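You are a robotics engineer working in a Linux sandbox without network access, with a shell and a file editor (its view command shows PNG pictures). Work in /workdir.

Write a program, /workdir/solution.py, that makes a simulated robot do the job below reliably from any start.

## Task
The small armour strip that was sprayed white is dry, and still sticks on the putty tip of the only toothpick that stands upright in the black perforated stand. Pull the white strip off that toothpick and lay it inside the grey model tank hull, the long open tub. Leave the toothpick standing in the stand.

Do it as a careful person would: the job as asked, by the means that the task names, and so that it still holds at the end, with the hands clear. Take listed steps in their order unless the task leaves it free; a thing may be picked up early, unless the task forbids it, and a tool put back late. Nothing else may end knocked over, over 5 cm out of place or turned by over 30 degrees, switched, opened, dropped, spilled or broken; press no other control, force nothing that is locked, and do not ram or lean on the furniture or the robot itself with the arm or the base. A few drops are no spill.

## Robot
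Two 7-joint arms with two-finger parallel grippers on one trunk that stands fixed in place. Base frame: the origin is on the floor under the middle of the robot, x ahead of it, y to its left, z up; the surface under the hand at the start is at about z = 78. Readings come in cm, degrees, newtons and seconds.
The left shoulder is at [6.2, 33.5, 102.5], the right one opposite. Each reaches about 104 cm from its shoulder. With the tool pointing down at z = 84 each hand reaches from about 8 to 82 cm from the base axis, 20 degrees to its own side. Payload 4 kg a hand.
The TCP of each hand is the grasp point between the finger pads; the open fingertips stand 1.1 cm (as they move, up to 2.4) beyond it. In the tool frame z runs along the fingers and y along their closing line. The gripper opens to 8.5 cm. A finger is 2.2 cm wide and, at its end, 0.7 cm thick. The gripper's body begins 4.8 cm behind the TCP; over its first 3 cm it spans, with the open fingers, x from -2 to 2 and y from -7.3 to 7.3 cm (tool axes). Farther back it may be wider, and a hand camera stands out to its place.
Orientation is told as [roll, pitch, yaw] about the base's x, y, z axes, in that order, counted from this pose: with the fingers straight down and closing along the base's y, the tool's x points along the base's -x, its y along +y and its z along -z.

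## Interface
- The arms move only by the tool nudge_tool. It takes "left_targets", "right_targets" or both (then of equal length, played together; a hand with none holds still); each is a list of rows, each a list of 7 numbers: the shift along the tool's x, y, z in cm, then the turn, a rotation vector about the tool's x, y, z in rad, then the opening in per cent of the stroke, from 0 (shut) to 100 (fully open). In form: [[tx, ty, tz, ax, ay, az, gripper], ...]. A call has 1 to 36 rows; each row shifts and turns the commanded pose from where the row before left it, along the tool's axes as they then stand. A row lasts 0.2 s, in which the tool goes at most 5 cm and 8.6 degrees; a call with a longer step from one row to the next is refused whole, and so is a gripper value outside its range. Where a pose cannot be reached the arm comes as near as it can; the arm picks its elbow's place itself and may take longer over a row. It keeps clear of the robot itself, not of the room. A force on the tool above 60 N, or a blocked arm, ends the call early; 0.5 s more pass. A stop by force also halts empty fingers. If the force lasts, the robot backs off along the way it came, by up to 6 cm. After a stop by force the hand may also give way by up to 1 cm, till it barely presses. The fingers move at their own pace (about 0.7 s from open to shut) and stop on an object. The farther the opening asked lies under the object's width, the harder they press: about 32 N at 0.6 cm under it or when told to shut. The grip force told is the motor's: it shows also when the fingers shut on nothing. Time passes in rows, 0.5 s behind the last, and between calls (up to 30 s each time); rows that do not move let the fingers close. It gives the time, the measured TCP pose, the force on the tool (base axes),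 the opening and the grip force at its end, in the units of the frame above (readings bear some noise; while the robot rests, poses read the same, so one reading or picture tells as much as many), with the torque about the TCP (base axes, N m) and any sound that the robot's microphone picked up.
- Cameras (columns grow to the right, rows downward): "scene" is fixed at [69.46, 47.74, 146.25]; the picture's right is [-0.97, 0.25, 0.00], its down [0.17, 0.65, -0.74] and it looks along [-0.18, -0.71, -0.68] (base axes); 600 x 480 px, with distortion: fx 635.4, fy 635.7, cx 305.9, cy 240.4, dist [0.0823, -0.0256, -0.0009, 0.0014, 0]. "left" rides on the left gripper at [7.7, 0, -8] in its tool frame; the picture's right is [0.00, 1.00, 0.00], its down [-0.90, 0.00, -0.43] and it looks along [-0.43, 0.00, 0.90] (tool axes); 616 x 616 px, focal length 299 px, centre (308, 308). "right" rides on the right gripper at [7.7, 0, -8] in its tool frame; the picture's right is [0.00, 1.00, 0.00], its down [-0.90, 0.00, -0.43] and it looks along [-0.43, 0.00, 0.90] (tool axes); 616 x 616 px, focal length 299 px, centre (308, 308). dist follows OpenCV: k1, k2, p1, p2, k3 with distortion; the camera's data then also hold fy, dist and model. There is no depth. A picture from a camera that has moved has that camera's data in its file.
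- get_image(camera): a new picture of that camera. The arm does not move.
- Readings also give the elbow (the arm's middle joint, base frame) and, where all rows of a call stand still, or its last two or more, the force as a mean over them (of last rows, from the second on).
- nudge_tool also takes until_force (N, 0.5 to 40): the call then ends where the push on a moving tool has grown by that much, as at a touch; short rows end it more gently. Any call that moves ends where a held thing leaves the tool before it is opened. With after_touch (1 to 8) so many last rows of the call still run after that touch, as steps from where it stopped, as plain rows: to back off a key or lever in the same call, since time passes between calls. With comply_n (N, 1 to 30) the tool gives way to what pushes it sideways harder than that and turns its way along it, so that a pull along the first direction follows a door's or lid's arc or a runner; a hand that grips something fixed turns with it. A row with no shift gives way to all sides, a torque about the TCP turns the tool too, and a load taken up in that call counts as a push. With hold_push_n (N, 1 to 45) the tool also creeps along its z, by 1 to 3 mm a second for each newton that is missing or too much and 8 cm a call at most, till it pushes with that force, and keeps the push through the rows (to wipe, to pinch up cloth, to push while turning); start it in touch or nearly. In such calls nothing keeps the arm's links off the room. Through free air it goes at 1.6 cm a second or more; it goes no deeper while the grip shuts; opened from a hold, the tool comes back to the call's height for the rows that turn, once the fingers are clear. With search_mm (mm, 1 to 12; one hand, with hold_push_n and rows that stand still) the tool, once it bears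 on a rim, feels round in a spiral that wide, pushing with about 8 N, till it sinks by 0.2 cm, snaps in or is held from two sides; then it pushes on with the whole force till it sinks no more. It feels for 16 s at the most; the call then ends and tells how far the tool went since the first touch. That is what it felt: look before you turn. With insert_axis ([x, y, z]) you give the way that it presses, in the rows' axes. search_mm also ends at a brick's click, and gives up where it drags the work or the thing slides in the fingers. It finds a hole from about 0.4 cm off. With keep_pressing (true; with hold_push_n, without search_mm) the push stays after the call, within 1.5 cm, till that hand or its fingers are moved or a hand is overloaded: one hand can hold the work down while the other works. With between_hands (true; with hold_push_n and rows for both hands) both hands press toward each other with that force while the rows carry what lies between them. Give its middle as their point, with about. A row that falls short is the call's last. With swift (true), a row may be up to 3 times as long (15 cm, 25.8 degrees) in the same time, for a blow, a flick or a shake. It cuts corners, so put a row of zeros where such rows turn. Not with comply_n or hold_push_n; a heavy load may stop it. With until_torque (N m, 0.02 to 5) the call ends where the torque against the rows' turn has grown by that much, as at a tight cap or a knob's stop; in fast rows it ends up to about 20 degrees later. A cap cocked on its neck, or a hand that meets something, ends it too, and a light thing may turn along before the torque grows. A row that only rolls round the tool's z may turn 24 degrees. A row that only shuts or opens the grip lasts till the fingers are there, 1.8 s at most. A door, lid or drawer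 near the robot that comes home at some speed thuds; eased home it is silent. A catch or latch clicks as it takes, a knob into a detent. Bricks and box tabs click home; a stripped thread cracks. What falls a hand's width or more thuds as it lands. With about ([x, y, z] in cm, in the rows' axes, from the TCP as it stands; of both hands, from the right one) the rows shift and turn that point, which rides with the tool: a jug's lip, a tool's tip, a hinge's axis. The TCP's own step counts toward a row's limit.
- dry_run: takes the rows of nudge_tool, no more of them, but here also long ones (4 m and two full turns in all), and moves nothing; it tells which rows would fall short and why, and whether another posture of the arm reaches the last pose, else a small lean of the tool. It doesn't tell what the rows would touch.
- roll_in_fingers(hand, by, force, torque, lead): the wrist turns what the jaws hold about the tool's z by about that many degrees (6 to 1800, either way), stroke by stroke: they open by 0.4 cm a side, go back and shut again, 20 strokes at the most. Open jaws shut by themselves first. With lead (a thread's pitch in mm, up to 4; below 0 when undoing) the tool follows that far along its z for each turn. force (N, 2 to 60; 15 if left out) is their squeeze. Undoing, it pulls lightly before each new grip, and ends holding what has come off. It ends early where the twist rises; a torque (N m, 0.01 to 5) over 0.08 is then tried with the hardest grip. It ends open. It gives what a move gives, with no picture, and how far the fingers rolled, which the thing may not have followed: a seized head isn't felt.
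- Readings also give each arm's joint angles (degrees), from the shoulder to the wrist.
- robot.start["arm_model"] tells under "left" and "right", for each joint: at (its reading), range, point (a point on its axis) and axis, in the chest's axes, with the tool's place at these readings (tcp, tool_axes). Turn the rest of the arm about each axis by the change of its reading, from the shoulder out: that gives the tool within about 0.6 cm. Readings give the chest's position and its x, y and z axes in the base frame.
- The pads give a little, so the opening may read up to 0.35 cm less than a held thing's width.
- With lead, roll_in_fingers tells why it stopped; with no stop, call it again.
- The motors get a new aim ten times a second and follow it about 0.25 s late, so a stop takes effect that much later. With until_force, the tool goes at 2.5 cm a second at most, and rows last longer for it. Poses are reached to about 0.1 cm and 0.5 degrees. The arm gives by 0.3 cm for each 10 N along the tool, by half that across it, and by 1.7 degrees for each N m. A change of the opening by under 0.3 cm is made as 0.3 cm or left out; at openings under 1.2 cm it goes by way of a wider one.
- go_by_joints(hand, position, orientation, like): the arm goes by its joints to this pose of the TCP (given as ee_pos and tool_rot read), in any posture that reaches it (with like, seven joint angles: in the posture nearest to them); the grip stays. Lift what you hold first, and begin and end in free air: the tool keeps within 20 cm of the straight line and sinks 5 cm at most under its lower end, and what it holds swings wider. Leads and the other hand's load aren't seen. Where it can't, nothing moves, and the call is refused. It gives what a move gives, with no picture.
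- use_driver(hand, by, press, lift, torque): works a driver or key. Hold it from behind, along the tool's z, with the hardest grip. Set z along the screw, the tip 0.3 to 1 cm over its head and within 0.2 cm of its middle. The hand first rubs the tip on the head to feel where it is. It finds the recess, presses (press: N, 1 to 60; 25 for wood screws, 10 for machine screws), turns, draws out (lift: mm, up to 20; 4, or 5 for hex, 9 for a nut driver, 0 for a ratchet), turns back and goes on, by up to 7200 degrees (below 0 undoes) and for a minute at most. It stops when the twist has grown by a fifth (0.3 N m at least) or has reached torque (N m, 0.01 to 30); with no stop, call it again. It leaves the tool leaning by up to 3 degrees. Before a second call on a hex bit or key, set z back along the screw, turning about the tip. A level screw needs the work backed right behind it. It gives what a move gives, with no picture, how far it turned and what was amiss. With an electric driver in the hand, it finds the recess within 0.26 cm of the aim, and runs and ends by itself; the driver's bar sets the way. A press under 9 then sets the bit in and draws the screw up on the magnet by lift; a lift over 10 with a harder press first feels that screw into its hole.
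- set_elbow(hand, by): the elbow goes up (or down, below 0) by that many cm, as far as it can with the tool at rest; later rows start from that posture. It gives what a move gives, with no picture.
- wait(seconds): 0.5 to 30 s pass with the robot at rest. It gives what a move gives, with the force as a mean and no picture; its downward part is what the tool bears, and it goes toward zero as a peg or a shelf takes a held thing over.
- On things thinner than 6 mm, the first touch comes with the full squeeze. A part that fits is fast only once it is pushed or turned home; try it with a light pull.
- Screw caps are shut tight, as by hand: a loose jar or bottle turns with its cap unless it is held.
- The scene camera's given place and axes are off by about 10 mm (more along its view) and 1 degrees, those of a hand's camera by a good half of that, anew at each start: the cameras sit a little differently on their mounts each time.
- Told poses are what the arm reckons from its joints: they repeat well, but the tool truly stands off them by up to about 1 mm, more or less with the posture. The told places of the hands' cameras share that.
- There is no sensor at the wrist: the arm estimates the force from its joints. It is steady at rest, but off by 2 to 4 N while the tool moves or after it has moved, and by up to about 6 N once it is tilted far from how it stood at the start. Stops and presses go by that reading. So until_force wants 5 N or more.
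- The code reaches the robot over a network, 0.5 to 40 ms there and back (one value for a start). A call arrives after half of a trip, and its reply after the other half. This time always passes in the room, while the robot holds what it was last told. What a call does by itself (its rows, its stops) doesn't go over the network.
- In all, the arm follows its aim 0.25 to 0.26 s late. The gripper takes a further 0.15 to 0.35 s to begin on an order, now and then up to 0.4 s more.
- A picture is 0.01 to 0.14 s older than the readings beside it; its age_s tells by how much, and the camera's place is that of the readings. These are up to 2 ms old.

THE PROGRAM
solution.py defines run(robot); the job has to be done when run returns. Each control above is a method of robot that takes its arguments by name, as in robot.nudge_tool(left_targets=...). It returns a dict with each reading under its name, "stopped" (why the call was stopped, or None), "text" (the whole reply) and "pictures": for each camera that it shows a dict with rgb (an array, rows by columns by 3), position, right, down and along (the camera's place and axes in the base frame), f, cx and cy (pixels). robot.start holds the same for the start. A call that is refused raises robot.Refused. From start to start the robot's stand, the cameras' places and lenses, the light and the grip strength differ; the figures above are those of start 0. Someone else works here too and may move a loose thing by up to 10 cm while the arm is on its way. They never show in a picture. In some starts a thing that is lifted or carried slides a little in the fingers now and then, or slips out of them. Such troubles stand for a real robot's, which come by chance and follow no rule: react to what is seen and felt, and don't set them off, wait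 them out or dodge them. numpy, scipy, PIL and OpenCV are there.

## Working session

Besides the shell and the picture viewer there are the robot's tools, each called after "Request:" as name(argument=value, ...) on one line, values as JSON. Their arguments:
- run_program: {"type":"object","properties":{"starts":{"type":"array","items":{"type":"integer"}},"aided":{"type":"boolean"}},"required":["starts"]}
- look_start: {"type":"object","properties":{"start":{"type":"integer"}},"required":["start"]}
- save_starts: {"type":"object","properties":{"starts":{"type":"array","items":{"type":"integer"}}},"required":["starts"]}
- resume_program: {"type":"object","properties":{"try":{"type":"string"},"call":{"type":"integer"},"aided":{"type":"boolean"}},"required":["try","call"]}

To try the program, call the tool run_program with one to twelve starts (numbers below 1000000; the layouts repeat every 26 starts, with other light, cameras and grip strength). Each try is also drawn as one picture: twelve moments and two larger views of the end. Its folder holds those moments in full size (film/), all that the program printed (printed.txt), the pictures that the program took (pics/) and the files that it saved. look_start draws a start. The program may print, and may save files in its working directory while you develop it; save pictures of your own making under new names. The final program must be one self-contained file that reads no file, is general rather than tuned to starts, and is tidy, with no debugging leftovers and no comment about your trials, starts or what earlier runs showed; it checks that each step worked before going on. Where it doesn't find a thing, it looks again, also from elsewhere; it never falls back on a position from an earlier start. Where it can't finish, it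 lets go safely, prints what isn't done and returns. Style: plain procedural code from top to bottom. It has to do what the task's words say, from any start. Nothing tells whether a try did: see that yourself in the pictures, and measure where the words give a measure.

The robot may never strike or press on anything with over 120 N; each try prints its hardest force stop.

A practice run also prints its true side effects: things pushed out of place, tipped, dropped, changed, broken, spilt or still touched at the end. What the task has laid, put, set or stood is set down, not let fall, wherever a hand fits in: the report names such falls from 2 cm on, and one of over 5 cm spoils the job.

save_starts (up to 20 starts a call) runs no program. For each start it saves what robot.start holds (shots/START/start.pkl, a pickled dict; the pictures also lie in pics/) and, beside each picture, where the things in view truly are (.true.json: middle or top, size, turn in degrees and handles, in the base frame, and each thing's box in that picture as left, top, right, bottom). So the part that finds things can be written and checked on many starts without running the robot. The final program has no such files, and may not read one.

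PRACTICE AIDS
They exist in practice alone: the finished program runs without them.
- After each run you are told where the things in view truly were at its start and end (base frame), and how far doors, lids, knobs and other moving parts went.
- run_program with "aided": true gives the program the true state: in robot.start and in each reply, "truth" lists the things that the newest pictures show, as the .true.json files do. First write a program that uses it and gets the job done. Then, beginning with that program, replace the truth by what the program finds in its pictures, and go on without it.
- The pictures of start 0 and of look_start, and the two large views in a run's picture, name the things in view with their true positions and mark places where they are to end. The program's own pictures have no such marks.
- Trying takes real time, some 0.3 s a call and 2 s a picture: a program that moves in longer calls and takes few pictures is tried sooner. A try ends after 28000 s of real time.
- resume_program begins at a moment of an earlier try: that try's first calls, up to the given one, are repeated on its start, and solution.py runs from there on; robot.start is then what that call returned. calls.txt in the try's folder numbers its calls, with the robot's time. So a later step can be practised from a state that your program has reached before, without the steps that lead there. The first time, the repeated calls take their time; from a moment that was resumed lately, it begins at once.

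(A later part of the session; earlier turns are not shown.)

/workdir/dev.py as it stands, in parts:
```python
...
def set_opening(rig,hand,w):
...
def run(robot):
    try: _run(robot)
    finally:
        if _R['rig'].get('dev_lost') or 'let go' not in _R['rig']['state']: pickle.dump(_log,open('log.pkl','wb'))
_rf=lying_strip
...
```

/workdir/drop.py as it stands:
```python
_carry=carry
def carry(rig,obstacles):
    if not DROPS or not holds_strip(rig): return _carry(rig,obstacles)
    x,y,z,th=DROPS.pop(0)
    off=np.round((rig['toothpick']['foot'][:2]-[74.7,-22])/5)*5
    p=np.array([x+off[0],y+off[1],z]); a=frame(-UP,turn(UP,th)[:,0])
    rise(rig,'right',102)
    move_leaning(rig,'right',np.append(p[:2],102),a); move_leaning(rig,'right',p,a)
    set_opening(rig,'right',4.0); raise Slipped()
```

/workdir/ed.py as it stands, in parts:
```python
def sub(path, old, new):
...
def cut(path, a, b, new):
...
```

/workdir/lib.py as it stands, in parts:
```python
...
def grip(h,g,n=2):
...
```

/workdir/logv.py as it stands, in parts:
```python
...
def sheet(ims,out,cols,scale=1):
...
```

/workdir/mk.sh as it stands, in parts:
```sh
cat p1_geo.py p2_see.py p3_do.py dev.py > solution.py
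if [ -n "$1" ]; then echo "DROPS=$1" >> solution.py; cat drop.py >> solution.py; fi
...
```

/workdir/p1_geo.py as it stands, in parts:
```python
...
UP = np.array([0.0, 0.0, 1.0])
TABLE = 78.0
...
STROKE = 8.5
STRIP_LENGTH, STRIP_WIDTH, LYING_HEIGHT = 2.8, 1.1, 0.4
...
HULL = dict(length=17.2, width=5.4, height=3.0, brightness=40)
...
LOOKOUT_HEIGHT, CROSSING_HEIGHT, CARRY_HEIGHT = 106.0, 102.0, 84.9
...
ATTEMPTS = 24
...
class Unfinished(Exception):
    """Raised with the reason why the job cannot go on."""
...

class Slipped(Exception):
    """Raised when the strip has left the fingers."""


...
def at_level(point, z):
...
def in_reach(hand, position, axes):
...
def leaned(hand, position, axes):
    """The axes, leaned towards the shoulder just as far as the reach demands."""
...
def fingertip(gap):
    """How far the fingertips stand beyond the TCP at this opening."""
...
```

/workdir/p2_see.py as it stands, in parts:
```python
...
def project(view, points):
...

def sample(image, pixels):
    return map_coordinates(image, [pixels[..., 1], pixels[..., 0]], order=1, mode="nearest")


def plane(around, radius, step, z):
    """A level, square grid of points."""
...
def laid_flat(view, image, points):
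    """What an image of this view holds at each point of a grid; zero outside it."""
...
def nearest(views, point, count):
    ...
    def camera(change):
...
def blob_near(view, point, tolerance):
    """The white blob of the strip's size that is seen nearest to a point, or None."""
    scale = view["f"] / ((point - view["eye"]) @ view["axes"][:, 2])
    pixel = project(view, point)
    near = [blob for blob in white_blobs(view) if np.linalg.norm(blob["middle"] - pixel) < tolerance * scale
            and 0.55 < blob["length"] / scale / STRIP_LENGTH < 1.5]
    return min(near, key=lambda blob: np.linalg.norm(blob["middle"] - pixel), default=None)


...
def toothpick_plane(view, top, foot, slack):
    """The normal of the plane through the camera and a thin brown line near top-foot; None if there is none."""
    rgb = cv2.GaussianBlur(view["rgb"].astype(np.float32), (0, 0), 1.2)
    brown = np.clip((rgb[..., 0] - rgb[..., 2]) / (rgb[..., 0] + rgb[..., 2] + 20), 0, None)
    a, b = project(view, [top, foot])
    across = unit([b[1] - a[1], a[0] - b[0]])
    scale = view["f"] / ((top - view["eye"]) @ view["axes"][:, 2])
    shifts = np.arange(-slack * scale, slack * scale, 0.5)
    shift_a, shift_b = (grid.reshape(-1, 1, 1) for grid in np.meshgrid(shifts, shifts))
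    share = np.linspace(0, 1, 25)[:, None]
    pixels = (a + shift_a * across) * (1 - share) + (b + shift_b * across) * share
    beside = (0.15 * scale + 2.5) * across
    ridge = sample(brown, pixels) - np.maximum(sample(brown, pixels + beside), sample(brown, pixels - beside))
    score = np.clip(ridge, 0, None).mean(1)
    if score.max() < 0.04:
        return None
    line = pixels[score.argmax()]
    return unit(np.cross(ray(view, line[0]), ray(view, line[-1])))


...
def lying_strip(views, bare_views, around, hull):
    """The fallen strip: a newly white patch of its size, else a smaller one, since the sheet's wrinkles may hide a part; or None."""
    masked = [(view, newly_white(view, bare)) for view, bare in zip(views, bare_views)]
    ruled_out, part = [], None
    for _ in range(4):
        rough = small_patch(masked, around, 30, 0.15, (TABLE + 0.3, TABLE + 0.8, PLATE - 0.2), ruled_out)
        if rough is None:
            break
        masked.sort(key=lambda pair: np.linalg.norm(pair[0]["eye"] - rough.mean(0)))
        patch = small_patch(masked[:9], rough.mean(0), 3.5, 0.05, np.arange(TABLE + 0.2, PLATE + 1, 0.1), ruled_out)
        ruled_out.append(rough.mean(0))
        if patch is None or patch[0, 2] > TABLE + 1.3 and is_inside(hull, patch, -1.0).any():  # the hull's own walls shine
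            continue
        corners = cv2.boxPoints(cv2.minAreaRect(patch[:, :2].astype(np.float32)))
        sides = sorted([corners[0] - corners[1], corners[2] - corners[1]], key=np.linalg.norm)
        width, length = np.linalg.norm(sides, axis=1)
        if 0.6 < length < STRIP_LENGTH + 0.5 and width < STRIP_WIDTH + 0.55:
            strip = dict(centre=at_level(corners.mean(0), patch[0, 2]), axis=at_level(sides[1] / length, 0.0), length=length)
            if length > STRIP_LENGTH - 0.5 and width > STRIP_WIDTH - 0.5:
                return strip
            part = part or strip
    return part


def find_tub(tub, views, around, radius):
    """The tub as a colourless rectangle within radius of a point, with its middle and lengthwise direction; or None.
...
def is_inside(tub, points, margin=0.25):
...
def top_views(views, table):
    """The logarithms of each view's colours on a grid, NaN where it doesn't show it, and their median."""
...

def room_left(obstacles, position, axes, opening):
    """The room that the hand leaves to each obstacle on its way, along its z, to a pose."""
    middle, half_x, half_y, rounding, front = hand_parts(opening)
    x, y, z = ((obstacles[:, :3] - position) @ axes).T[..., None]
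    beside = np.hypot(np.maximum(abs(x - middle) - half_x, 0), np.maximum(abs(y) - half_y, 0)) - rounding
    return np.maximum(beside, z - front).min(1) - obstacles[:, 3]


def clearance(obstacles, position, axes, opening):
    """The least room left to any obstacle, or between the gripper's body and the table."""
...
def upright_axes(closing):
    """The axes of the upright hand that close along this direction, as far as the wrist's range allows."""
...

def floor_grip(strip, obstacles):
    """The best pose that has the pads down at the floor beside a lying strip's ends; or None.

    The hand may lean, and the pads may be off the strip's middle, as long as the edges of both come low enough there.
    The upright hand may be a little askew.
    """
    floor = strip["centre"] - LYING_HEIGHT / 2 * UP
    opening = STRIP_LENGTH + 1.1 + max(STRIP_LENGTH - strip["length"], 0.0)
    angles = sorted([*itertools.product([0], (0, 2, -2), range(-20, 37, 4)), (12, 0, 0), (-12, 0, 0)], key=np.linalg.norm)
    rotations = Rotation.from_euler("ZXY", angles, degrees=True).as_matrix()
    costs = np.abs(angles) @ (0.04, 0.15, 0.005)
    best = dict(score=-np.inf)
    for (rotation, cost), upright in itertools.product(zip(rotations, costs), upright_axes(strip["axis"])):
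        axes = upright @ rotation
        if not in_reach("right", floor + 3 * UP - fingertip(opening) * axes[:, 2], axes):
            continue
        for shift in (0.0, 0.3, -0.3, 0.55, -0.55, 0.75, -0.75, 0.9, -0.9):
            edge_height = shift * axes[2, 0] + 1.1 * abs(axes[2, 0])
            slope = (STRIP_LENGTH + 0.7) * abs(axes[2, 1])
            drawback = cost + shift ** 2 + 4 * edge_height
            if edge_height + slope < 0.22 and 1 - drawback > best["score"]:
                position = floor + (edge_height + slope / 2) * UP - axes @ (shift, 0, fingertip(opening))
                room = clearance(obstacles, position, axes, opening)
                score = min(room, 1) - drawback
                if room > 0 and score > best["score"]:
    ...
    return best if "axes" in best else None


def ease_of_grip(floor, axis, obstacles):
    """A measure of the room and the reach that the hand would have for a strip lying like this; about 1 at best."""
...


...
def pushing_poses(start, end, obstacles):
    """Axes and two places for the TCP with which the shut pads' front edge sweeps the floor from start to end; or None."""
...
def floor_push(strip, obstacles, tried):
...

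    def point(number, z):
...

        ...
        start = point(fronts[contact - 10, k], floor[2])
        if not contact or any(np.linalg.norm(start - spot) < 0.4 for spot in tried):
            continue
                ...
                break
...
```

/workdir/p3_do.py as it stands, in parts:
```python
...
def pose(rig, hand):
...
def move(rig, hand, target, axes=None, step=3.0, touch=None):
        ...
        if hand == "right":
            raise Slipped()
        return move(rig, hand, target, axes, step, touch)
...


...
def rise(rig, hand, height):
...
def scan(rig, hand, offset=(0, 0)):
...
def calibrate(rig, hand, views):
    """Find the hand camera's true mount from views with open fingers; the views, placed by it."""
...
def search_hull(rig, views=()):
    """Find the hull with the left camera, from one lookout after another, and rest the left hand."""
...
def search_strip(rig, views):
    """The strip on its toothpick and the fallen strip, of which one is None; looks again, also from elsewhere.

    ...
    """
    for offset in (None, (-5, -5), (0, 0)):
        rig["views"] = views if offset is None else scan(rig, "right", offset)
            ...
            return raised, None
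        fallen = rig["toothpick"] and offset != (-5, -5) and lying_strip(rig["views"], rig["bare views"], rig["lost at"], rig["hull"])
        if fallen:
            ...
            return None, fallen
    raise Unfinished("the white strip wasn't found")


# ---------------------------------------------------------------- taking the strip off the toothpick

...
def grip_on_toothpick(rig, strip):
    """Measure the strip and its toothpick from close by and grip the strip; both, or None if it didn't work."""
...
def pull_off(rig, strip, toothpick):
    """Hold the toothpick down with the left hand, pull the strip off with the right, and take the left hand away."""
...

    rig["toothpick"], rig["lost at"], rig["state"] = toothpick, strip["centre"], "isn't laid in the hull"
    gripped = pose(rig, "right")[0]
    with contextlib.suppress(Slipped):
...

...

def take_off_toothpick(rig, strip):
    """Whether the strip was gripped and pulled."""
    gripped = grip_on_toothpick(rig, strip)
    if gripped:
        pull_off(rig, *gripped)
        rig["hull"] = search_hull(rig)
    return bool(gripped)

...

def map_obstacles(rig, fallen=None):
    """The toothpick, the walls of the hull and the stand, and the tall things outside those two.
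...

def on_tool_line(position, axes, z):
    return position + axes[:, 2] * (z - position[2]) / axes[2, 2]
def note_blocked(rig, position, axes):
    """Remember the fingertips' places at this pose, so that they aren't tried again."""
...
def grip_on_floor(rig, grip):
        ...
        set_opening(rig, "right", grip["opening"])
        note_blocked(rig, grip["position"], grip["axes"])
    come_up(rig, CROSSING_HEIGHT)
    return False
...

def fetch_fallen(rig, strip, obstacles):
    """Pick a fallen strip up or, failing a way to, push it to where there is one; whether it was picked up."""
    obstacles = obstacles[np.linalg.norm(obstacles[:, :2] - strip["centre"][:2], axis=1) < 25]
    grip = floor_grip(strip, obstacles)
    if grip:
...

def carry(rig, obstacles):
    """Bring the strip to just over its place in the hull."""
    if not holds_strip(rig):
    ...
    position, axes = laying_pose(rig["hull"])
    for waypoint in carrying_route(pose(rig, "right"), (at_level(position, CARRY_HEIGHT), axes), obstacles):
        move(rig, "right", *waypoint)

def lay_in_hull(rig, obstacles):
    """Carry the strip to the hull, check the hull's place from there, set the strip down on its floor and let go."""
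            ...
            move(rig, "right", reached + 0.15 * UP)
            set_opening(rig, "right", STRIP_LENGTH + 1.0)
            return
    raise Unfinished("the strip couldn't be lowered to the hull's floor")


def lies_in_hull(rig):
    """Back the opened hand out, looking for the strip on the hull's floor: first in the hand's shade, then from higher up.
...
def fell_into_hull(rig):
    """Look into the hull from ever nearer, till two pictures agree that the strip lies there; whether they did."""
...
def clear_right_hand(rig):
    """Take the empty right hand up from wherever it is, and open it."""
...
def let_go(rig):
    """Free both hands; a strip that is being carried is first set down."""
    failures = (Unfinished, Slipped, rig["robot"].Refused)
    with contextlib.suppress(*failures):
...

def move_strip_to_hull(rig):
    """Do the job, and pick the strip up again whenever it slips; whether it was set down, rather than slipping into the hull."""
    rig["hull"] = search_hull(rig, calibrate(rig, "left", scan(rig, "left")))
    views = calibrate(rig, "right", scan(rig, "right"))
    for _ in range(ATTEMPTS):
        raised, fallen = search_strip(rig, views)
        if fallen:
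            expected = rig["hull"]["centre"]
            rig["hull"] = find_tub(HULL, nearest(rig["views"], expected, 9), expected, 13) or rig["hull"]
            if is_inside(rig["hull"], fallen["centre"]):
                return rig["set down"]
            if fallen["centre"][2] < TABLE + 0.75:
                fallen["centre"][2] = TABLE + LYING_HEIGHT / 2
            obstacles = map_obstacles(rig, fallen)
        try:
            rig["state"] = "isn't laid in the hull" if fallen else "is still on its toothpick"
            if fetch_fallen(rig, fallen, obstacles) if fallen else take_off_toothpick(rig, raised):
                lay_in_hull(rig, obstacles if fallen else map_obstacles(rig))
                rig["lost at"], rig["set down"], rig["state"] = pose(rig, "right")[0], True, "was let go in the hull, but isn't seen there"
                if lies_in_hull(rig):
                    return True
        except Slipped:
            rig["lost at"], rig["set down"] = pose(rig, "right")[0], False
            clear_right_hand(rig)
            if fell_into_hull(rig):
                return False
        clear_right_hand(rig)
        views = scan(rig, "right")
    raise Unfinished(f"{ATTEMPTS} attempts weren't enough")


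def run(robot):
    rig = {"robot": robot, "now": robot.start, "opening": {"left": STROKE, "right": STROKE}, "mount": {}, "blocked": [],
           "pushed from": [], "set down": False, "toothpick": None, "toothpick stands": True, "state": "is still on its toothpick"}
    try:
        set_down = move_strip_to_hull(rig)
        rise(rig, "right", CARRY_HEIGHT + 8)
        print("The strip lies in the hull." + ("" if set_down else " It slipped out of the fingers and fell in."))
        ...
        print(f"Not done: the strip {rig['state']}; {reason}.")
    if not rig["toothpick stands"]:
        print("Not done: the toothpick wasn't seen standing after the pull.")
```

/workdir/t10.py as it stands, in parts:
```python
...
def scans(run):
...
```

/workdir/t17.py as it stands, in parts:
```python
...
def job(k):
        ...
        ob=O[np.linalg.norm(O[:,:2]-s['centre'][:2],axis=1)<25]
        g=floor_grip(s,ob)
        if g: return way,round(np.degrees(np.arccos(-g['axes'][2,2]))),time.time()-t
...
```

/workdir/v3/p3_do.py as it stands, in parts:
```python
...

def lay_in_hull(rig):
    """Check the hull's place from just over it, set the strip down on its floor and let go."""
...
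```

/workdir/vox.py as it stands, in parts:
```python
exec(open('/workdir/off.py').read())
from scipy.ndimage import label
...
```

```bash
cd /workdir; cat > /tmp/e.py <<'EOF'
import sys; sys.path.insert(0,'/workdir')
from ed import *
sub('p1_geo.py','class Slipped(Exception):','class Slipped(Unfinished):')
s=open('p3_do.py').read().replace('raise Slipped()','raise Slipped("it left the fingers")'); open('p3_do.py','w').write(s)
cut('p3_do.py','        fallen = rig["toothpick"] and offset','    raise Unfinished("the white strip wasn\'t found")','''        if rig["toothpick"] and offset != aside:
            expected = rig["hull"]["centre"]
            rig["hull"] = find_tub(HULL, nearest(rig["views"], expected, 9), expected, 13) or rig["hull"]
            fallen = lying_strip(rig["views"], rig["bare views"], rig["last place"], rig["hull"])
            if fallen:
                return None, fallen
''')
sub('p3_do.py','''    for offset in (None, (-5, -5), (0, 0)):''','''    aside = (-5, -5)
    for offset in (None, aside, (0, 0)):''')
sub('p2_see.py','''            strip = dict(centre=at_level(corners.mean(0), patch[0, 2]), axis=at_level(sides[1] / length, 0.0), length=length)
''','''            height = patch[0, 2] if patch[0, 2] > TABLE + 0.75 else TABLE + LYING_HEIGHT / 2
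            strip = dict(centre=at_level(corners.mean(0), height), axis=at_level(sides[1] / length, 0.0), length=length)
''')
sub('p3_do.py','''    rig["toothpick"], rig["lost at"], rig["state"] = toothpick, strip["centre"], "isn't laid in the hull"
''','''    rig["toothpick"], rig["last place"], rig["state"] = toothpick, strip["centre"], "isn't laid in the hull"
''')
sub('p3_do.py','''    gripped = grip_on_toothpick(rig, strip)
    if gripped:
        pull_off(rig, *gripped)
        rig["hull"] = search_hull(rig)
''','''    rig["state"] = "is still on its toothpick"
    gripped = grip_on_toothpick(rig, strip)
    if gripped:
        pull_off(rig, *gripped)
        rig["hull"] = search_hull(rig)
        rig["obstacles"] = map_obstacles(rig)
''')
sub('p3_do.py','''def fetch_fallen(rig, strip, obstacles):
    """Pick a fallen strip up or, failing a way to, push it to where there is one; whether it was picked up."""
    obstacles = obstacles[np.linalg.norm(obstacles[:, :2] - strip["centre"][:2], axis=1) < 25]
''','''def fetch_fallen(rig, strip):
    """Pick a fallen strip up or, failing a way to, push it to where there is one; whether it was picked up."""
    rig["last place"], rig["state"] = strip["centre"], "isn't laid in the hull"
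    rig["obstacles"] = map_obstacles(rig, strip)
    obstacles = rig["obstacles"][np.linalg.norm(rig["obstacles"][:, :2] - strip["centre"][:2], axis=1) < 25]
''')
# map_obstacles moves up to the survey section
s=open('p3_do.py').read(); i=s.index('def map_obstacles'); j=s.index('def on_tool_line'); blk=s[i:j]; s=s[:i]+s[j:]
k=s.index('# ---------------------------------------------------------------- taking the strip off'); s=s[:k]+blk+s[k:]
open('p3_do.py','w').write(s)
sub('p3_do.py','def carry(rig, obstacles):','def carry(rig):')
sub('p3_do.py','(at_level(position, CARRY_HEIGHT), axes), obstacles):','(at_level(position, CARRY_HEIGHT), axes), rig["obstacles"]):')
sub('p3_do.py','def lay_in_hull(rig, obstacles):','def lay_in_hull(rig):')
sub('p3_do.py','        carry(rig, obstacles)\n','        carry(rig)\n')
sub('p3_do.py','''            set_opening(rig, "right", STRIP_LENGTH + 1.0)
            return
''','''            set_opening(rig, "right", STRIP_LENGTH + 1.0)
            rig["last place"], rig["state"], rig["set down"] = reached, "was let go in the hull, but isn't seen there", True
            return
''')
sub('p3_do.py','failures = (Unfinished, Slipped, rig["robot"].Refused)','failures = (Unfinished, rig["robot"].Refused)')
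cut('p3_do.py','def move_strip_to_hull(rig):','    if not rig["toothpick stands"]:','''def move_strip_to_hull(rig):
    """Do the job, fetching the strip again whenever it slips, till it is seen in the hull."""
    rig["hull"] = search_hull(rig, calibrate(rig, "left", scan(rig, "left")))
    views = calibrate(rig, "right", scan(rig, "right"))
    for _ in range(ATTEMPTS):
        raised, fallen = search_strip(rig, views)
        if fallen and is_inside(rig["hull"], fallen["centre"]):
            return
        try:
            held = take_off_toothpick(rig, raised) if raised else fetch_fallen(rig, fallen)
            if held:
                lay_in_hull(rig)
                if lies_in_hull(rig):
                    return
        except Slipped:
            rig["last place"], rig["state"], rig["set down"] = pose(rig, "right")[0], "slipped and isn't seen in the hull", False
            clear_right_hand(rig)
            if fell_into_hull(rig):
                return
        clear_right_hand(rig)
        views = scan(rig, "right")
    raise Unfinished(f"{ATTEMPTS} attempts weren't enough")


def run(robot):
    rig = {"robot": robot, "now": robot.start, "opening": {"left": STROKE, "right": STROKE}, "mount": {},
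           "blocked": [], "pushed from": [], "toothpick": None, "toothpick stands": True,
           "state": "is still on its toothpick", "set down": False}
    try:
        move_strip_to_hull(rig)
        rig["state"] = "lies in the hull, but the hand isn't clear of it"
        rise(rig, "right", CARRY_HEIGHT + 8)
        print("The strip lies in the hull." + ("" if rig["set down"] else " It slipped out of the fingers and fell in."))
    except (Unfinished, robot.Refused) as reason:
        let_go(rig)
        print(f"Not done: the strip {rig['state']}; {reason}.")
''')
s=open('drop.py').read().replace('carry(rig,obstacles)','carry(rig)'); open('drop.py','w').write(s)
sub('dev.py',"or 'let go' not in _R['rig']['state']","or 'lies in the hull' not in _R['rig']['state']")
EOF
python3 /tmp/e.py; bash mk.sh; cat p1_geo.py p2_see.py p3_do.py | awk '{print length}' | sort -n | awk '{a[int($1/5)*5]++} END{for(k=115;k<150;k+=5) print k,a[k]}'; grep -n "lost at" p*.py
```

```text
115 25
120 18
125 9
130 6
135 1
140 
145 
```

```bash
cd /workdir; awk 'length>120{print FILENAME":"FNR": "$0}' p1_geo.py p2_see.py p3_do.py; cat p1_geo.py p2_see.py p3_do.py > /tmp/f.py; python3 - <<'EOF'
import ast,re
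s=open('/tmp/f.py').read(); t=ast.parse(s)
names=[n.name for n in t.body if isinstance(n,(ast.FunctionDef,ast.ClassDef))]+[x.id for n in t.body if isinstance(n,ast.Assign) for tg in n.targets for x in ast.walk(tg) if isinstance(x,ast.Name)]
print([n for n in names if len(re.findall(r'\b'+n+r'\b',s))<2])
EOF
python3 -m pyflakes /tmp/f.py
```

```text
p1_geo.py:31:             "right": [(x, y) for column, x in enumerate((44, 56, 68)) for y in (-32, -20.5, -9, 2.5, 14)[::(-1) ** column]]}
p2_see.py:59:         a, b, c = project(camera(np.zeros(6)), [edge[0], edge[-1], edge[0] + np.multiply(brighter, [0.1, 0.1 * side, 0.1])])
p2_see.py:185:     """All white things of the strip's shape, held up as on a toothpick, that two of the views agree on; the best fit first."""
p2_see.py:195:             if all(1.5 < blob["length"] * ((point - view["eye"]) @ view["axes"][:, 2]) / view["f"] < 5 for view, blob in sightings):
p2_see.py:219:     """The strip on its toothpick over the stand, found in any three views in a row and measured in the nearest; or None."""
p2_see.py:258:     top = np.linalg.solve([*normals, direction], [*(n @ view["eye"] for n, view in zip(normals, views)), direction @ centre])
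p2_see.py:265:     """How surely (0 to 1) each pixel is white and was darker in an earlier view from the same lookout, exposure aside."""
p2_see.py:278:     """The points of the small, lone patch that the most masks agree on at one of the heights; None if under three do."""
p2_see.py:296:     """The fallen strip: a newly white patch of its size, else a smaller one, since the sheet's wrinkles may hide a part; or None."""
p2_see.py:306:         if patch is None or patch[0, 2] > TABLE + 1.3 and is_inside(hull, patch, -1.0).any():  # the hull's own walls shine
p2_see.py:346:             mean = cv2.boxFilter(turned, -1, (int(long / step) | 1, int(wide / step) | 1), borderType=cv2.BORDER_CONSTANT)
p2_see.py:347:             return np.roll(mean[..., 0] / np.maximum(mean[..., 1], 0.6), (round(across / step), round(along / step)), (0, 1))
p2_see.py:368:     """Where the view shows something white of the strip's size on the hull's floor, short of the shiny fittings at its end."""
p2_see.py:399:     """Points on the outlines of what lies near a place and looks like neither the blue sheet nor the ground at that place."""
p2_see.py:418:     flats, common = top_views([dict(view, rgb=cv2.morphologyEx(view["rgb"], cv2.MORPH_CLOSE, np.ones((6, 6)))) for view in views], table)
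p2_see.py:443:     """Pads, links, knuckles, body and camera in the tool frame: middles in x, half sizes in x and y, roundings and front ends."""
p2_see.py:446:                          (0, 2.0, opening / 4 + 4.7, 0, -4.0), (0, 2.0, 6.6, 0, -5.5), (0, 0, 0, 4.7, -7.8), (7, 4.0, 3.5, 0, -5.5)])
p2_see.py:461:     lowest = position[2] + middle * rise_x + front * rise_z - (half_x + rounding) * abs(rise_x) - (half_y + rounding) * abs(rise_y)
p2_see.py:479:     angles = sorted([*itertools.product([0], (0, 2, -2), range(-20, 37, 4)), (12, 0, 0), (-12, 0, 0)], key=np.linalg.norm)
p2_see.py:514:     Points and directions on the floor are complex numbers here; fronts holds the middles of the pads' front edges, step by step.
p2_see.py:535:     """Axes and two places for the TCP with which the shut pads' front edge sweeps the floor from start to end; or None."""
p2_see.py:543:         if all(in_reach("right", place + 3 * UP, axes) and clearance(obstacles, place, axes, 0.0) > 0 for place in places):
p2_see.py:571:             gain = ease_of_grip(point(places[step, k], floor[2]), point(headings[step, k], 0.0), obstacles) - present_ease
p2_see.py:576:     return next(filter(None, (pushing_poses(start, end, obstacles) for gain, start, end in options if gain > -0.3)), None)
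p2_see.py:580:     """The most upright pose that holds the strip lengthwise at the hull's floor, a little to the near side of its middle."""
p2_see.py:594:     """The length of straight moves through the poses, and more wherever the hand comes near something; infinite if it touches."""
p2_see.py:616:         poses = [(place, leaned("right", place, axes)) for place, axes in zip(places, (start[1], bend_axes, goal[1]))] + [goal]
p3_do.py:35:     steps = [[*Rotation.from_rotvec(-rotation * k / count).apply(shift / count), *rotation / count] for k in range(count)]
p3_do.py:397:             rig["last place"], rig["state"], rig["set down"] = reached, "was let go in the hull, but isn't seen there", True
p3_do.py:403:     """Back the opened hand out, looking for the strip on the hull's floor: first in the hand's shade, then from higher up.
p3_do.py:483:             rig["last place"], rig["state"], rig["set down"] = pose(rig, "right")[0], "slipped and isn't seen in the hull", False
p3_do.py:500:         print("The strip lies in the hull." + ("" if rig["set down"] else " It slipped out of the fingers and fell in."))
[]
python3.13: No module named pyflakes
```

```bash
cd /workdir; cat > /tmp/e.py <<'EOF'
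import sys; sys.path.insert(0,'/workdir')
from ed import *
G,S,D='p1_geo.py','p2_see.py','p3_do.py'
s=open(G).read()
open(G,'w').write('''"""Pull the white armour strip off its toothpick and lay it inside the model tank hull.

1. Both hand cameras are calibrated on their own finger pads while they scan the table.
2. The right hand takes the strip by its ends, and the left hand pinches the toothpick to keep it in the stand.
3. The right hand pulls the strip off, carries it low round the tall things and sets it down in the hull by touch.
4. A strip that slips is looked for and picked up again, after a push if the fingers have no room where it lies.
"""
'''+s)
sub(G,'''enumerate((44, 56, 68)) for y in''','''enumerate((44, 56, 68))
                      for y in''')
sub(S,'''        a, b, c = project(camera(np.zeros(6)), [edge[0], edge[-1], edge[0] + np.multiply(brighter, [0.1, 0.1 * side, 0.1])])
''','''        beside = edge[0] + np.multiply(brighter, [0.1, 0.1 * side, 0.1])
        a, b, c = project(camera(np.zeros(6)), [edge[0], edge[-1], beside])
''')
sub(S,'''All white things of the strip's shape, held up as on a toothpick, that two of the views agree on; the best fit first.''','''White things of the strip's shape, held up as on a toothpick, that two views agree on; the best fit first.''')
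sub(S,'''            if all(1.5 < blob["length"] * ((point - view["eye"]) @ view["axes"][:, 2]) / view["f"] < 5 for view, blob in sightings):''','''            if all(1.5 < blob["length"] / pixels_per_cm(view, point) < 5 for view, blob in sightings):''')
sub(S,'''    scale = view["f"] / ((point - view["eye"]) @ view["axes"][:, 2])
''','''    scale = pixels_per_cm(view, point)
''')
sub(S,'''    scale = view["f"] / ((top - view["eye"]) @ view["axes"][:, 2])
''','''    scale = pixels_per_cm(view, top)
''')
sub(S,'''def sample(image, pixels):''','''def pixels_per_cm(view, point):
    return view["f"] / ((point - view["eye"]) @ view["axes"][:, 2])


def sample(image, pixels):''')
sub(S,'''The strip on its toothpick over the stand, found in any three views in a row and measured in the nearest; or None.''','''The strip on its toothpick over the stand, found in three views in a row, measured in the nearest; or None.''')
sub(S,'''    top = np.linalg.solve([*normals, direction], [*(n @ view["eye"] for n, view in zip(normals, views)), direction @ centre])
''','''    distances = [normal @ view["eye"] for normal, view in zip(normals, views)]
    top = np.linalg.solve([*normals, direction], [*distances, direction @ centre])
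''')
sub(S,'''How surely (0 to 1) each pixel is white and was darker in an earlier view from the same lookout, exposure aside.''','''How surely (0 to 1) each pixel is white and, exposure aside, was darker in an earlier view from there.''')
sub(S,'''The points of the small, lone patch that the most masks agree on at one of the heights; None if under three do.''','''The points of the small, lone patch that the most masks agree on at some height; None if under three do.''')
sub(S,'''    """The fallen strip: a newly white patch of its size, else a smaller one, since the sheet's wrinkles may hide a part; or None."""''','''    """The fallen strip near a place, or None.

    It is a newly white patch of the strip's size, else a smaller one, since the sheet's wrinkles may hide a part.
    The shine on the hull's walls doesn't count.
    """''')
sub(S,'''.any():  # the hull's own walls shine''','''.any():''')
sub(S,'''            mean = cv2.boxFilter(turned, -1, (int(long / step) | 1, int(wide / step) | 1), borderType=cv2.BORDER_CONSTANT)
            return np.roll(mean[..., 0] / np.maximum(mean[..., 1], 0.6), (round(across / step), round(along / step)), (0, 1))
''','''            box, shift = (int(long / step) | 1, int(wide / step) | 1), (round(across / step), round(along / step))
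            mean = cv2.boxFilter(turned, -1, box, borderType=cv2.BORDER_CONSTANT)
            return np.roll(mean[..., 0] / np.maximum(mean[..., 1], 0.6), shift, (0, 1))
''')
sub(S,'''Where the view shows something white of the strip's size on the hull's floor, short of the shiny fittings at its end.''','''Where the view shows something white of the strip's size on the hull's floor, short of the shiny engine.''')
sub(S,'''Points on the outlines of what lies near a place and looks like neither the blue sheet nor the ground at that place.''','''Points on the outlines of what lies near a place and looks like neither the blue sheet nor the ground there.''')
sub(S,'''    flats, common = top_views([dict(view, rgb=cv2.morphologyEx(view["rgb"], cv2.MORPH_CLOSE, np.ones((6, 6)))) for view in views], table)
''','''    smoothed = [dict(view, rgb=cv2.morphologyEx(view["rgb"], cv2.MORPH_CLOSE, np.ones((6, 6)))) for view in views]
    flats, common = top_views(smoothed, table)
''')
cut(S,'''    """Pads, links, knuckles''','''def room_left''','''    """The hand as boxes in the tool frame: their middles in x, half sizes in x and y, roundings and front ends."""
    tip = fingertip(opening)
    return np.transpose([(0, 1.1, opening / 2 + 0.7, 0, tip),        # pads
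                         (0, 1.7, opening / 2 + 3.0, 0, tip - 4.0),  # links
                         (0, 2.0, opening / 4 + 4.7, 0, -4.0),       # knuckles
                         (0, 2.0, 6.6, 0, -5.5),                     # body
                         (0, 0, 0, 4.7, -7.8),                       # wrist
                         (7, 4.0, 3.5, 0, -5.5)])                    # camera


''')
sub(S,'''    lowest = position[2] + middle * rise_x + front * rise_z - (half_x + rounding) * abs(rise_x) - (half_y + rounding) * abs(rise_y)
''','''    sag = (half_x + rounding) * abs(rise_x) + (half_y + rounding) * abs(rise_y)
    lowest = position[2] + middle * rise_x + front * rise_z - sag
''')
sub(S,'''    angles = sorted([*itertools.product([0], (0, 2, -2), range(-20, 37, 4)), (12, 0, 0), (-12, 0, 0)], key=np.linalg.norm)
''','''    leaning, askew = list(itertools.product([0], (0, 2, -2), range(-20, 37, 4))), [(12, 0, 0), (-12, 0, 0)]
    angles = sorted(leaning + askew, key=np.linalg.norm)
''')
sub(S,'''    Points and directions on the floor are complex numbers here; fronts holds the middles of the pads' front edges, step by step.''','''    Points and directions on the floor are complex numbers; fronts has the middles of the pads' front edges by step.''')
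sub(S,'''Axes and two places for the TCP with which the shut pads' front edge sweeps the floor from start to end; or None.''','''Axes and two places for the TCP with which the shut pads sweep the floor from start to end; or None.''')
sub(S,'''        if all(in_reach("right", place + 3 * UP, axes) and clearance(obstacles, place, axes, 0.0) > 0 for place in places):''','''        if all(in_reach("right", place + 3 * UP, axes) and clearance(obstacles, place, axes, 0.0) > 0
               for place in places):''')
sub(S,'''            gain = ease_of_grip(point(places[step, k], floor[2]), point(headings[step, k], 0.0), obstacles) - present_ease
            options.append((gain - 0.02 * distance - 0.05 * abs(offsets[k]), start, point(fronts[step, k], floor[2])))
''','''            ease = ease_of_grip(point(places[step, k], floor[2]), point(headings[step, k], 0.0), obstacles)
            gain = ease - present_ease - 0.02 * distance - 0.05 * abs(offsets[k])
            options.append((gain, start, point(fronts[step, k], floor[2])))
''')
sub(S,'''    return next(filter(None, (pushing_poses(start, end, obstacles) for gain, start, end in options if gain > -0.3)), None)
''','''    pushes = (pushing_poses(start, end, obstacles) for gain, start, end in options if gain > -0.3)
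    return next(filter(None, pushes), None)
''')
sub(S,'''The most upright pose that holds the strip lengthwise at the hull's floor, a little to the near side of its middle.''','''The most upright pose that holds the strip lengthwise at the hull's floor, a little short of its middle.''')
sub(S,'''The length of straight moves through the poses, and more wherever the hand comes near something; infinite if it touches.''','''The length of straight moves through the poses, more where the hand nears something, infinite if it touches.''')
sub(S,'''        poses = [(place, leaned("right", place, axes)) for place, axes in zip(places, (start[1], bend_axes, goal[1]))] + [goal]
''','''        orientations = start[1], bend_axes, goal[1]
        poses = [(place, leaned("right", place, axes)) for place, axes in zip(places, orientations)] + [goal]
''')
sub(D,'''    steps = [[*Rotation.from_rotvec(-rotation * k / count).apply(shift / count), *rotation / count] for k in range(count)]
''','''    shift, rotation = shift / count, rotation / count
    steps = [[*Rotation.from_rotvec(-k * rotation).apply(shift), *rotation] for k in range(count)]
''')
sub(D,'''            rig["last place"], rig["state"], rig["set down"] = reached, "was let go in the hull, but isn't seen there", True
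''','''            rig["last place"], rig["set down"] = reached, True
            rig["state"] = "was let go in the hull, but isn't seen there"
''')
sub(D,'''Back the opened hand out, looking for the strip on the hull's floor: first in the hand's shade, then from higher up.''','''Back the opened hand out, looking for the strip on the hull's floor: in the hand's shade, then from higher.''')
sub(D,'''            rig["last place"], rig["state"], rig["set down"] = pose(rig, "right")[0], "slipped and isn't seen in the hull", False
''','''            rig["last place"], rig["set down"] = pose(rig, "right")[0], False
            rig["state"] = "slipped and isn't seen in the hull"
''')
sub(D,'''        print("The strip lies in the hull." + ("" if rig["set down"] else " It slipped out of the fingers and fell in."))
''','''        print("The strip lies in the hull." if rig["set down"] else "The strip slipped and fell into the hull.")
''')
EOF
python3 /tmp/e.py; cat p1_geo.py p2_see.py p3_do.py > /tmp/f.py; awk 'length>120{print FNR": "$0}' /tmp/f.py
cat > lint.py <<'EOF'
import ast,sys,builtins,symtable
s=open(sys.argv[1]).read(); top=symtable.symtable(s,'f','exec'); G={x.get_name() for x in top.get_symbols() if x.is_assigned() or x.is_imported() or x.is_namespace()}|set(dir(builtins))
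used=set()
def walk(t):
    for x in t.get_symbols():
        if x.is_referenced() and (x.is_global() or t is top):
            used.add(x.get_name())
            if x.get_name() not in G: print('undefined',x.get_name(),t.get_name())
    for c in t.get_children(): walk(c)
walk(top); print('unused',sorted(G-used-set(dir(builtins))))
for f in ast.walk(ast.parse(s)):
    if isinstance(f,ast.FunctionDef):
        N=[n for n in ast.walk(f) if isinstance(n,ast.Name)]; L={n.id for n in N if isinstance(n.ctx,ast.Load)}
        u=({n.id for n in N if isinstance(n.ctx,ast.Store)}|{a.arg for a in f.args.args})-L-{'_'}
        if u: print(f.name,u)
EOF
python3 lint.py /tmp/f.py; bash mk.sh "[(75,-6,85,20),(70,-8,85,90)]"
```

```text
unused ['run']
```

Request:
run_program(starts=[23,1])

```text
start 23: the program ran to its end; ended at 291 s after 200 calls; force stops 0; side effects: none; picture: runs/050_start23/film.png
truly, at the start (base frame, cm): toothpick with putty middle [69.5, -16.9, 81.3], turned -10.0 degrees; airbrush needle stop middle [49.5, -5.5, 93.9], turned to 0.0 degrees (shut 0.0, open 270.0); airbrush trigger middle [55.5, 0.4, 92.0], turned to -0.0 degrees (shut 0.0, open 22.0); airbrush middle [54.1, -0.5, 90.8], turned -134.0 degrees; braided air hose middle [52.3, -28.0, 79.9]; airbrush cup lid middle [58.0, -17.5, 78.5], turned -90.0 degrees; painted armour strip middle [68.4, -16.6, 84.3], turned -10.0 degrees; spray-out pot middle [68.0, -28.0, 82.3], turned -90.0 degrees; airbrush holder middle [52.7, -3.6, 85.2], turned -90.0 degrees; perforated parts stand middle [67.0, -14.4, 79.2], turned -90.0 degrees; model stowage box middle [51.0, 25.0, 79.0], turned -80.0 degrees; cleaner bottle cap middle [80.0, -28.5, 88.9], turned -82.0 degrees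; toothpick with putty middle [59.9, 6.1, 78.3], turned 59.0 degrees; plastic test spoon middle [68.3, -39.9, 78.4], turned 2.0 degrees; model tank hull middle [63.0, 17.4, 79.6], turned -90.0 degrees; mixing cup middle [59.0, 28.5, 80.0], turned -90.0 degrees
truly, at the end (base frame, cm): toothpick with putty middle [69.5, -17.0, 81.3], turned -10.0 degrees; model tank hull middle [63.0, 17.4, 79.6], turned -90.0 degrees; painted armour strip middle [64.0, 15.5, 78.5], turned 92.0 degrees; airbrush trigger middle [55.5, 0.4, 92.0], turned to -0.0 degrees (shut 0.0, open 22.0); airbrush middle [54.1, -0.5, 90.8], turned -134.0 degrees; toothpick with putty middle [59.9, 6.1, 78.3], turned 59.0 degrees; small bent armour plate middle [62.4, 4.1, 78.5], turned 59.0 degrees; paint jar cap middle [67.0, 29.5, 82.6], turned -98.0 degrees; mixing cup middle [59.0, 28.5, 80.0], turned -90.0 degrees; paint jar middle [67.0, 29.5, 80.5], turned -98.0 degrees; model stowage box middle [51.0, 25.0, 79.0], turned -80.0 degrees; paint jar cap middle [68.2, 35.3, 82.6], turned -86.0 degrees; mixing cup middle [58.0, 34.5, 80.0], turned -90.0 degrees; airbrush needle stop middle [49.5, -5.5, 93.9], turned to 0.0 degrees (shut 0.0, open 270.0); paint jar middle [68.2, 35.3, 80.5], turned -86.0 degrees; long side armour plate middle [50.3, 31.9, 78.2], turned -84.0 degrees
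truly, parts that move: airbrush needle stop turns from 0 (shut) to 270 (open) degrees: 0 at the start, 0 to 0 on the way, 0 at the end; airbrush trigger turns from 0 (shut) to 22 (open) degrees: -0 at the start, -0 to -0 on the way, -0 at the end; pressure knob turns from 0 (shut) to 300 (open) degrees: 150 at the start, 150 to 150 on the way, 150 at the end; compressor switch turns from -12 (shut) to 12 (open) degrees: 12 at the start, 12 to 12 on the way, 12 at the end; shaker cup slides from 0 (shut) to 4 (open) mm: -0 at the start, -0 to -0 on the way, -0 at the end; turntable platter turns from 0 (shut) to 360 (open) degrees: 0 at the start, 0 to 0 on the way, 0 at the end; extractor switch turns from -12 (shut) to 12 (open) degrees: -12 at the start, -12 to -12 on the way, -12 at the end
r 2.76 18.2; l 0.2 18.5; H; H; H; H; 
t 158 [68.9 -1.7 78.2] 80 2.5; grip lean [ 0. -2.] dz 0.11 True; r 2.68 17.9; H; H; H; H; 
t 247 [64.  -4.1 78.2] 145 2.6; grip lean [0. 0.] dz 0.05 True; r 2.72 18.3; route [69 -3 85] [63 16 85]; YYThe strip lies in the hull.

start 1: the program ran to its end; ended at 663 s after 447 calls; force stops 0; side effects: none; picture: runs/050_start1/film.png
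truly, at the start (base frame, cm): toothpick with putty middle [74.5, -16.9, 81.3], turned -10.0 degrees; airbrush trigger middle [60.5, 0.4, 92.0], turned to -0.0 degrees (shut 0.0, open 22.0); airbrush middle [59.1, -0.5, 90.8], turned -134.0 degrees; airbrush needle stop middle [54.5, -5.5, 93.9], turned to 0.0 degrees (shut 0.0, open 270.0); model stowage box middle [56.0, 25.0, 79.0], turned -80.0 degrees; mixing cup middle [64.0, 28.5, 80.0], turned -90.0 degrees; long side armour plate middle [55.3, 31.9, 78.2], turned -84.0 degrees; model tank hull middle [68.0, 17.4, 79.6], turned -90.0 degrees; toothpick with putty middle [64.9, 6.1, 78.3], turned 59.0 degrees; mixing cup middle [63.0, 34.5, 80.0], turned -90.0 degrees; paint jar cap middle [72.0, 29.5, 82.6], turned -98.0 degrees; small bent armour plate middle [67.4, 4.1, 78.5], turned 59.0 degrees; paint jar middle [72.0, 29.5, 80.5], turned -98.0 degrees; airbrush holder middle [57.7, -3.5, 85.2], turned -90.0 degrees; short side armour plate middle [56.3, 39.7, 78.2], turned -98.0 degrees; paint jar cap middle [73.2, 35.3, 82.6], turned -86.0 degrees
truly, at the end (base frame, cm): toothpick with putty middle [74.5, -16.9, 81.3], turned -11.0 degrees; airbrush trigger middle [60.5, 0.4, 92.0], turned to -0.0 degrees (shut 0.0, open 22.0); airbrush middle [59.1, -0.5, 90.8], turned -134.0 degrees; airbrush needle stop middle [54.5, -5.5, 93.9], turned to 0.0 degrees (shut 0.0, open 270.0); model tank hull middle [68.0, 17.4, 79.6], turned -90.0 degrees; paint jar cap middle [72.0, 29.5, 82.6], turned -98.0 degrees; toothpick with putty middle [64.9, 6.1, 78.3], turned 59.0 degrees; small bent armour plate middle [67.4, 4.1, 78.5], turned 59.0 degrees; mixing cup middle [64.0, 28.5, 80.0], turned -90.0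 degrees; paint jar middle [72.0, 29.5, 80.5], turned -98.0 degrees; model stowage box middle [56.0, 25.0, 79.0], turned -80.0 degrees; paint jar cap middle [73.2, 35.3, 82.6], turned -86.0 degrees; mixing cup middle [63.0, 34.5, 80.0], turned -90.0 degrees; paint jar middle [73.2, 35.3, 80.5], turned -86.0 degrees; airbrush holder middle [57.7, -3.5, 85.2], turned -90.0 degrees; toothpick middle [88.7, 17.6, 78.6], turned -4.0 degrees
truly, parts that move: airbrush trigger turns from 0 (shut) to 22 (open) degrees: -0 at the start, -0 to -0 on the way, -0 at the end; airbrush needle stop turns from 0 (shut) to 270 (open) degrees: 0 at the start, 0 to 0 on the way, 0 at the end; pressure knob turns from 0 (shut) to 300 (open) degrees: 150 at the start, 150 to 150 on the way, 150 at the end; shaker cup slides from 0 (shut) to 4 (open) mm: -0 at the start, -0 to -0 on the way, -0 at the end; turntable platter turns from 0 (shut) to 360 (open) degrees: 0 at the start, 0 to 0 on the way, 0 at the end; extractor switch turns from -12 (shut) to 12 (open) degrees: -12 at the start, -12 to -12 on the way, -12 at the end
r 2.75 18.1; l 0.2 18.5; H; H; H; H; 
t 154 [73.3 -0.6 78.2] 11 2.9; by [-5.4 -2.7]; push lean [ -4. -15.] dz -0.03 True; 
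t 224 [67.8 -3.4 78.2] 10 2.9; grip lean [-4.  0.] dz 0.06 True; r 2.75 19.0; H; H; H; H; 
t 315 [68.9 -1.3 78.2] 150 2.7; by [ 1.  -3.9]; push lean [ -0. -15.] dz -0.04 True; 
t 379 [68.7 -3.1 78.9] 138 2.5; by [ 0.8 -2.4]; push lean [  0. -25.] dz -0.76 True; 
t 444 [70.5 -6.3 78.2] 155 2.2; grip lean [0. 0.] dz 0.09 True; r 2.45 0.1; r 2.12 0.3; 
t 512 [70.6 -6.3 78.2] 153 2.4; by [ 0.5 -1.4]; push lean [ 4. -0.] dz 0.08 True; 
t 577 [70.5 -6.6 78.2] 164 2.5; by [ 0.4 -1.5]; push lean [-0. -5.] dz 0.02 True; 
t 644 [70.6 -6.9 78.2] 0 2.7; Not done: the strip isn't laid in the hull; it fell to [71. -7. 78.], where the hand can't get at it.
```

```bash
cd /workdir; cat > t27.py <<'EOF'
exec(open('t10.py').read().split("if __name__")[0])
S=scans('050_start1'); rows=[]
for k,P in ((4,[68.7,-3.1,78.3]),(5,[70.5,-6.3,78.3]),(6,[70.5,-6.3,78.3]),(8,[70.5,-6.3,78.3])):
    N=S[k]; idx=np.argsort([np.linalg.norm(v['eye']-P) for v in N])[:5]
    g=plane(np.array(P),4,0.04,78.3)
    for i in idx:
        im=laid_flat(N[i],N[i]['rgb'],g).copy(); cv2.drawMarker(im,(100,100),(255,0,0),markerSize=8); rows.append(im[::-1])
sheet(rows,'m1.png',5)
EOF
python3 t27.py
```

```text
(no output)
```

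View /workdir/m1.png

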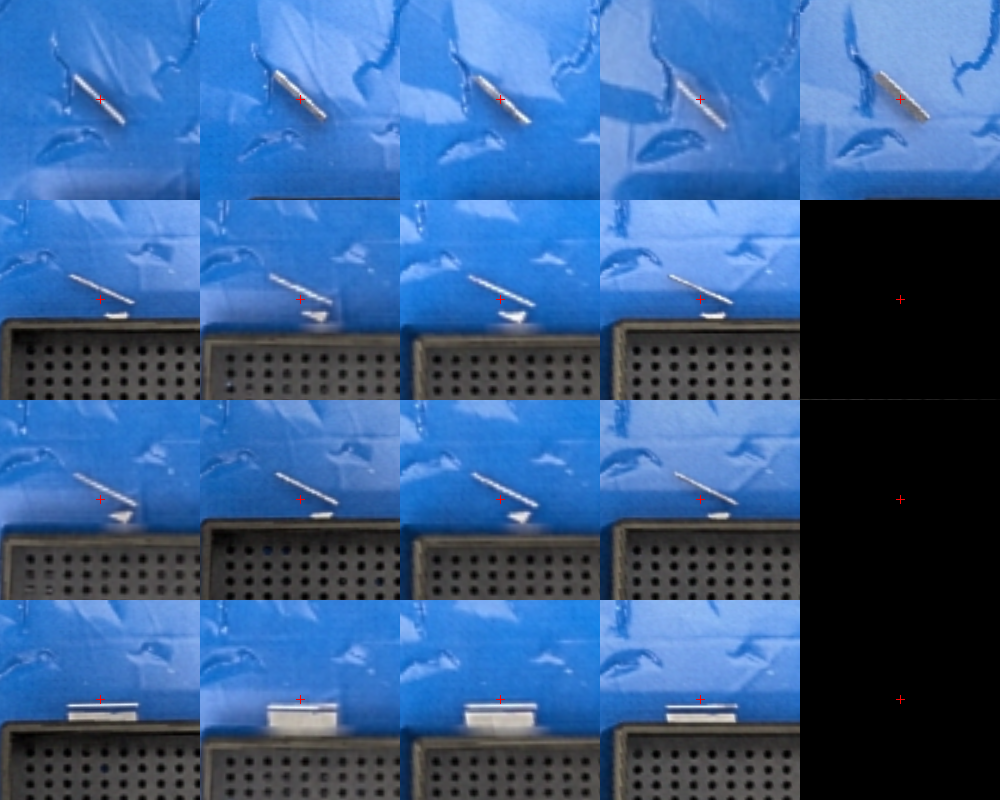

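```bash
cd /workdir; awk '$2>436 && $2<475' runs/050_start1/calls.txt | tr '\n' ';'; cat > t28.py <<'EOF'
exec(open('t12.py').read().split("if __name__=='__main__':\n  ims")[0])
S=scans('050_start1'); hull=dict(HULL,centre=np.array([68,17.4,78]),axis=np.array([0,1.,0]))
s=lying_strip(S[5],S[0],np.array([70,-5,78.]),hull); print(s)
o=np.array([0,5,0.])
rig={'hull':hull,'blocked':[],'toothpick':dict(top=np.array([74.2,-21.8,84.2])+o,foot=np.array([74.8,-22,79.6])+o),'views':S[5],'bare views':S[0]}
O=map_obstacles(rig,s); g=floor_grip(s,O); print(g); print((s['centre']-g['position'])@g['axes'])
EOF
python3 t28.py
```

```text
303 437.1 s nudge_tool;304 437.1 s get_image;305 439.4 s nudge_tool;306 439.4 s get_image;307 441.0 s nudge_tool;308 441.0 s get_image;309 442.5 s nudge_tool;310 442.5 s get_image;311 444.1 s nudge_tool;312 444.1 s get_image;313 455.9 s nudge_tool;314 458.0 s nudge_tool;315 462.2 s nudge_tool;316 465.4 s nudge_tool;317 467.6 s nudge_tool;318 470.9 s nudge_tool;319 472.8 s nudge_tool;320 474.6 s nudge_tool;{'centre': array([70.39, -6.31, 78.2 ]), 'axis': array([-0.91,  0.42,  0.  ]), 'length': np.float32(2.4225266)}
{'position': array([70.59, -5.43, 80.19]), 'axes': array([[ 0.23,  0.97,  0.  ],
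       [ 0.97, -0.23,  0.  ],
       [ 0.  ,  0.  , -1.  ]]), 'opening': np.float32(4.2774734), 'score': np.float64(-1.1689680357384995)}
[-0.9   0.    1.99]
```

```bash
cd /workdir; cat > /tmp/e.py <<'EOF'
import sys; sys.path.insert(0,'/workdir')
from ed import *
G,S,D='p1_geo.py','p2_see.py','p3_do.py'
cut(S,'def floor_grip(','def ease_of_grip','''def is_new(spot, tried):
    return all(np.linalg.norm(spot - other) > 0.3 for other in tried)


def floor_grip(strip, obstacles, tried):
    """The best pose, not tried before, that has the pads down at the floor beside a lying strip's ends; or None.

    The hand may lean, and the pads may be off the strip's middle, as long as the edges of both come low enough there.
    The upright hand may be a little askew.
    """
    floor = strip["centre"] - LYING_HEIGHT / 2 * UP
    opening = STRIP_LENGTH + 1.1 + max(STRIP_LENGTH - strip["length"], 0.0)
    leaning, askew = list(itertools.product([0], (0, 2, -2), range(-20, 37, 4))), [(12, 0, 0), (-12, 0, 0)]
    angles = sorted(leaning + askew, key=np.linalg.norm)
    rotations = Rotation.from_euler("ZXY", angles, degrees=True).as_matrix()
    costs = np.abs(angles) @ (0.04, 0.15, 0.005)
    best = dict(score=-np.inf)
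    for (rotation, cost), upright in itertools.product(zip(rotations, costs), upright_axes(strip["axis"])):
        axes = upright @ rotation
        if not in_reach("right", floor + 3 * UP - fingertip(opening) * axes[:, 2], axes):
            continue
        slope = (STRIP_LENGTH + 0.7) * abs(axes[2, 1])
        for shift in (0.0, 0.3, -0.3, 0.55, -0.55, 0.75, -0.75, 0.9, -0.9):
            edge_height = shift * axes[2, 0] + 1.1 * abs(axes[2, 0])
            off_middle = abs(shift) + STRIP_LENGTH / 2 * abs(axes[:, 0] @ strip["axis"])
            drawback = cost + shift ** 2 + 4 * edge_height
            if edge_height + slope < 0.22 and off_middle < 0.95 and 1 - drawback > best["score"]:
                position = floor + (edge_height + slope / 2) * UP - axes @ (shift, 0, fingertip(opening))
                room = clearance(obstacles, position, axes, opening)
                score = min(room, 1) - drawback
                if room > 0 and score > best["score"] and is_new(position, tried):
                    best = dict(position=position, axes=axes, opening=opening, score=score)
    return best if "axes" in best else None


''')
sub(S,'''        if not contact or any(np.linalg.norm(start - spot) < 0.4 for spot in tried):''','''        if not contact or not is_new(start, tried):''')
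sub(D,'''        note_blocked(rig, grip["position"], grip["axes"])
''','''        rig["tried"].append(grip["position"])
''')
sub(D,'floor_grip(strip, obstacles)','floor_grip(strip, obstacles, rig["tried"])')
s=open(D).read().replace('"pushed from"','"tried"'); open(D,'w').write(s)
sub('t17.py','floor_grip(s,ob)','floor_grip(s,ob,[])')
EOF
python3 /tmp/e.py;  bash mk.sh "[(75,-6,85,20),(70,-8,85,90)]"; cat p1_geo.py p2_see.py p3_do.py > /tmp/f.py; python3 lint.py /tmp/f.py; cat >> t28.py <<'EOF'
EOF
sed -i 's/S\[5\]/S[8]/g; s/floor_grip(s,O)/floor_grip(s,O,[])/' t28.py; python3 t28.py
```

```text
unused ['run']
{'centre': array([70.55, -6.94, 78.2 ]), 'axis': array([-1.,  0.,  0.]), 'length': np.float32(2.649994)}
{'position': array([70.55, -6.04, 80.22]), 'axes': array([[ 0.,  1.,  0.],
       [ 1.,  0.,  0.],
       [ 0.,  0., -1.]]), 'opening': np.float32(4.050006), 'score': np.float64(-0.7020886039733872)}
[-0.9   0.    2.02]
```

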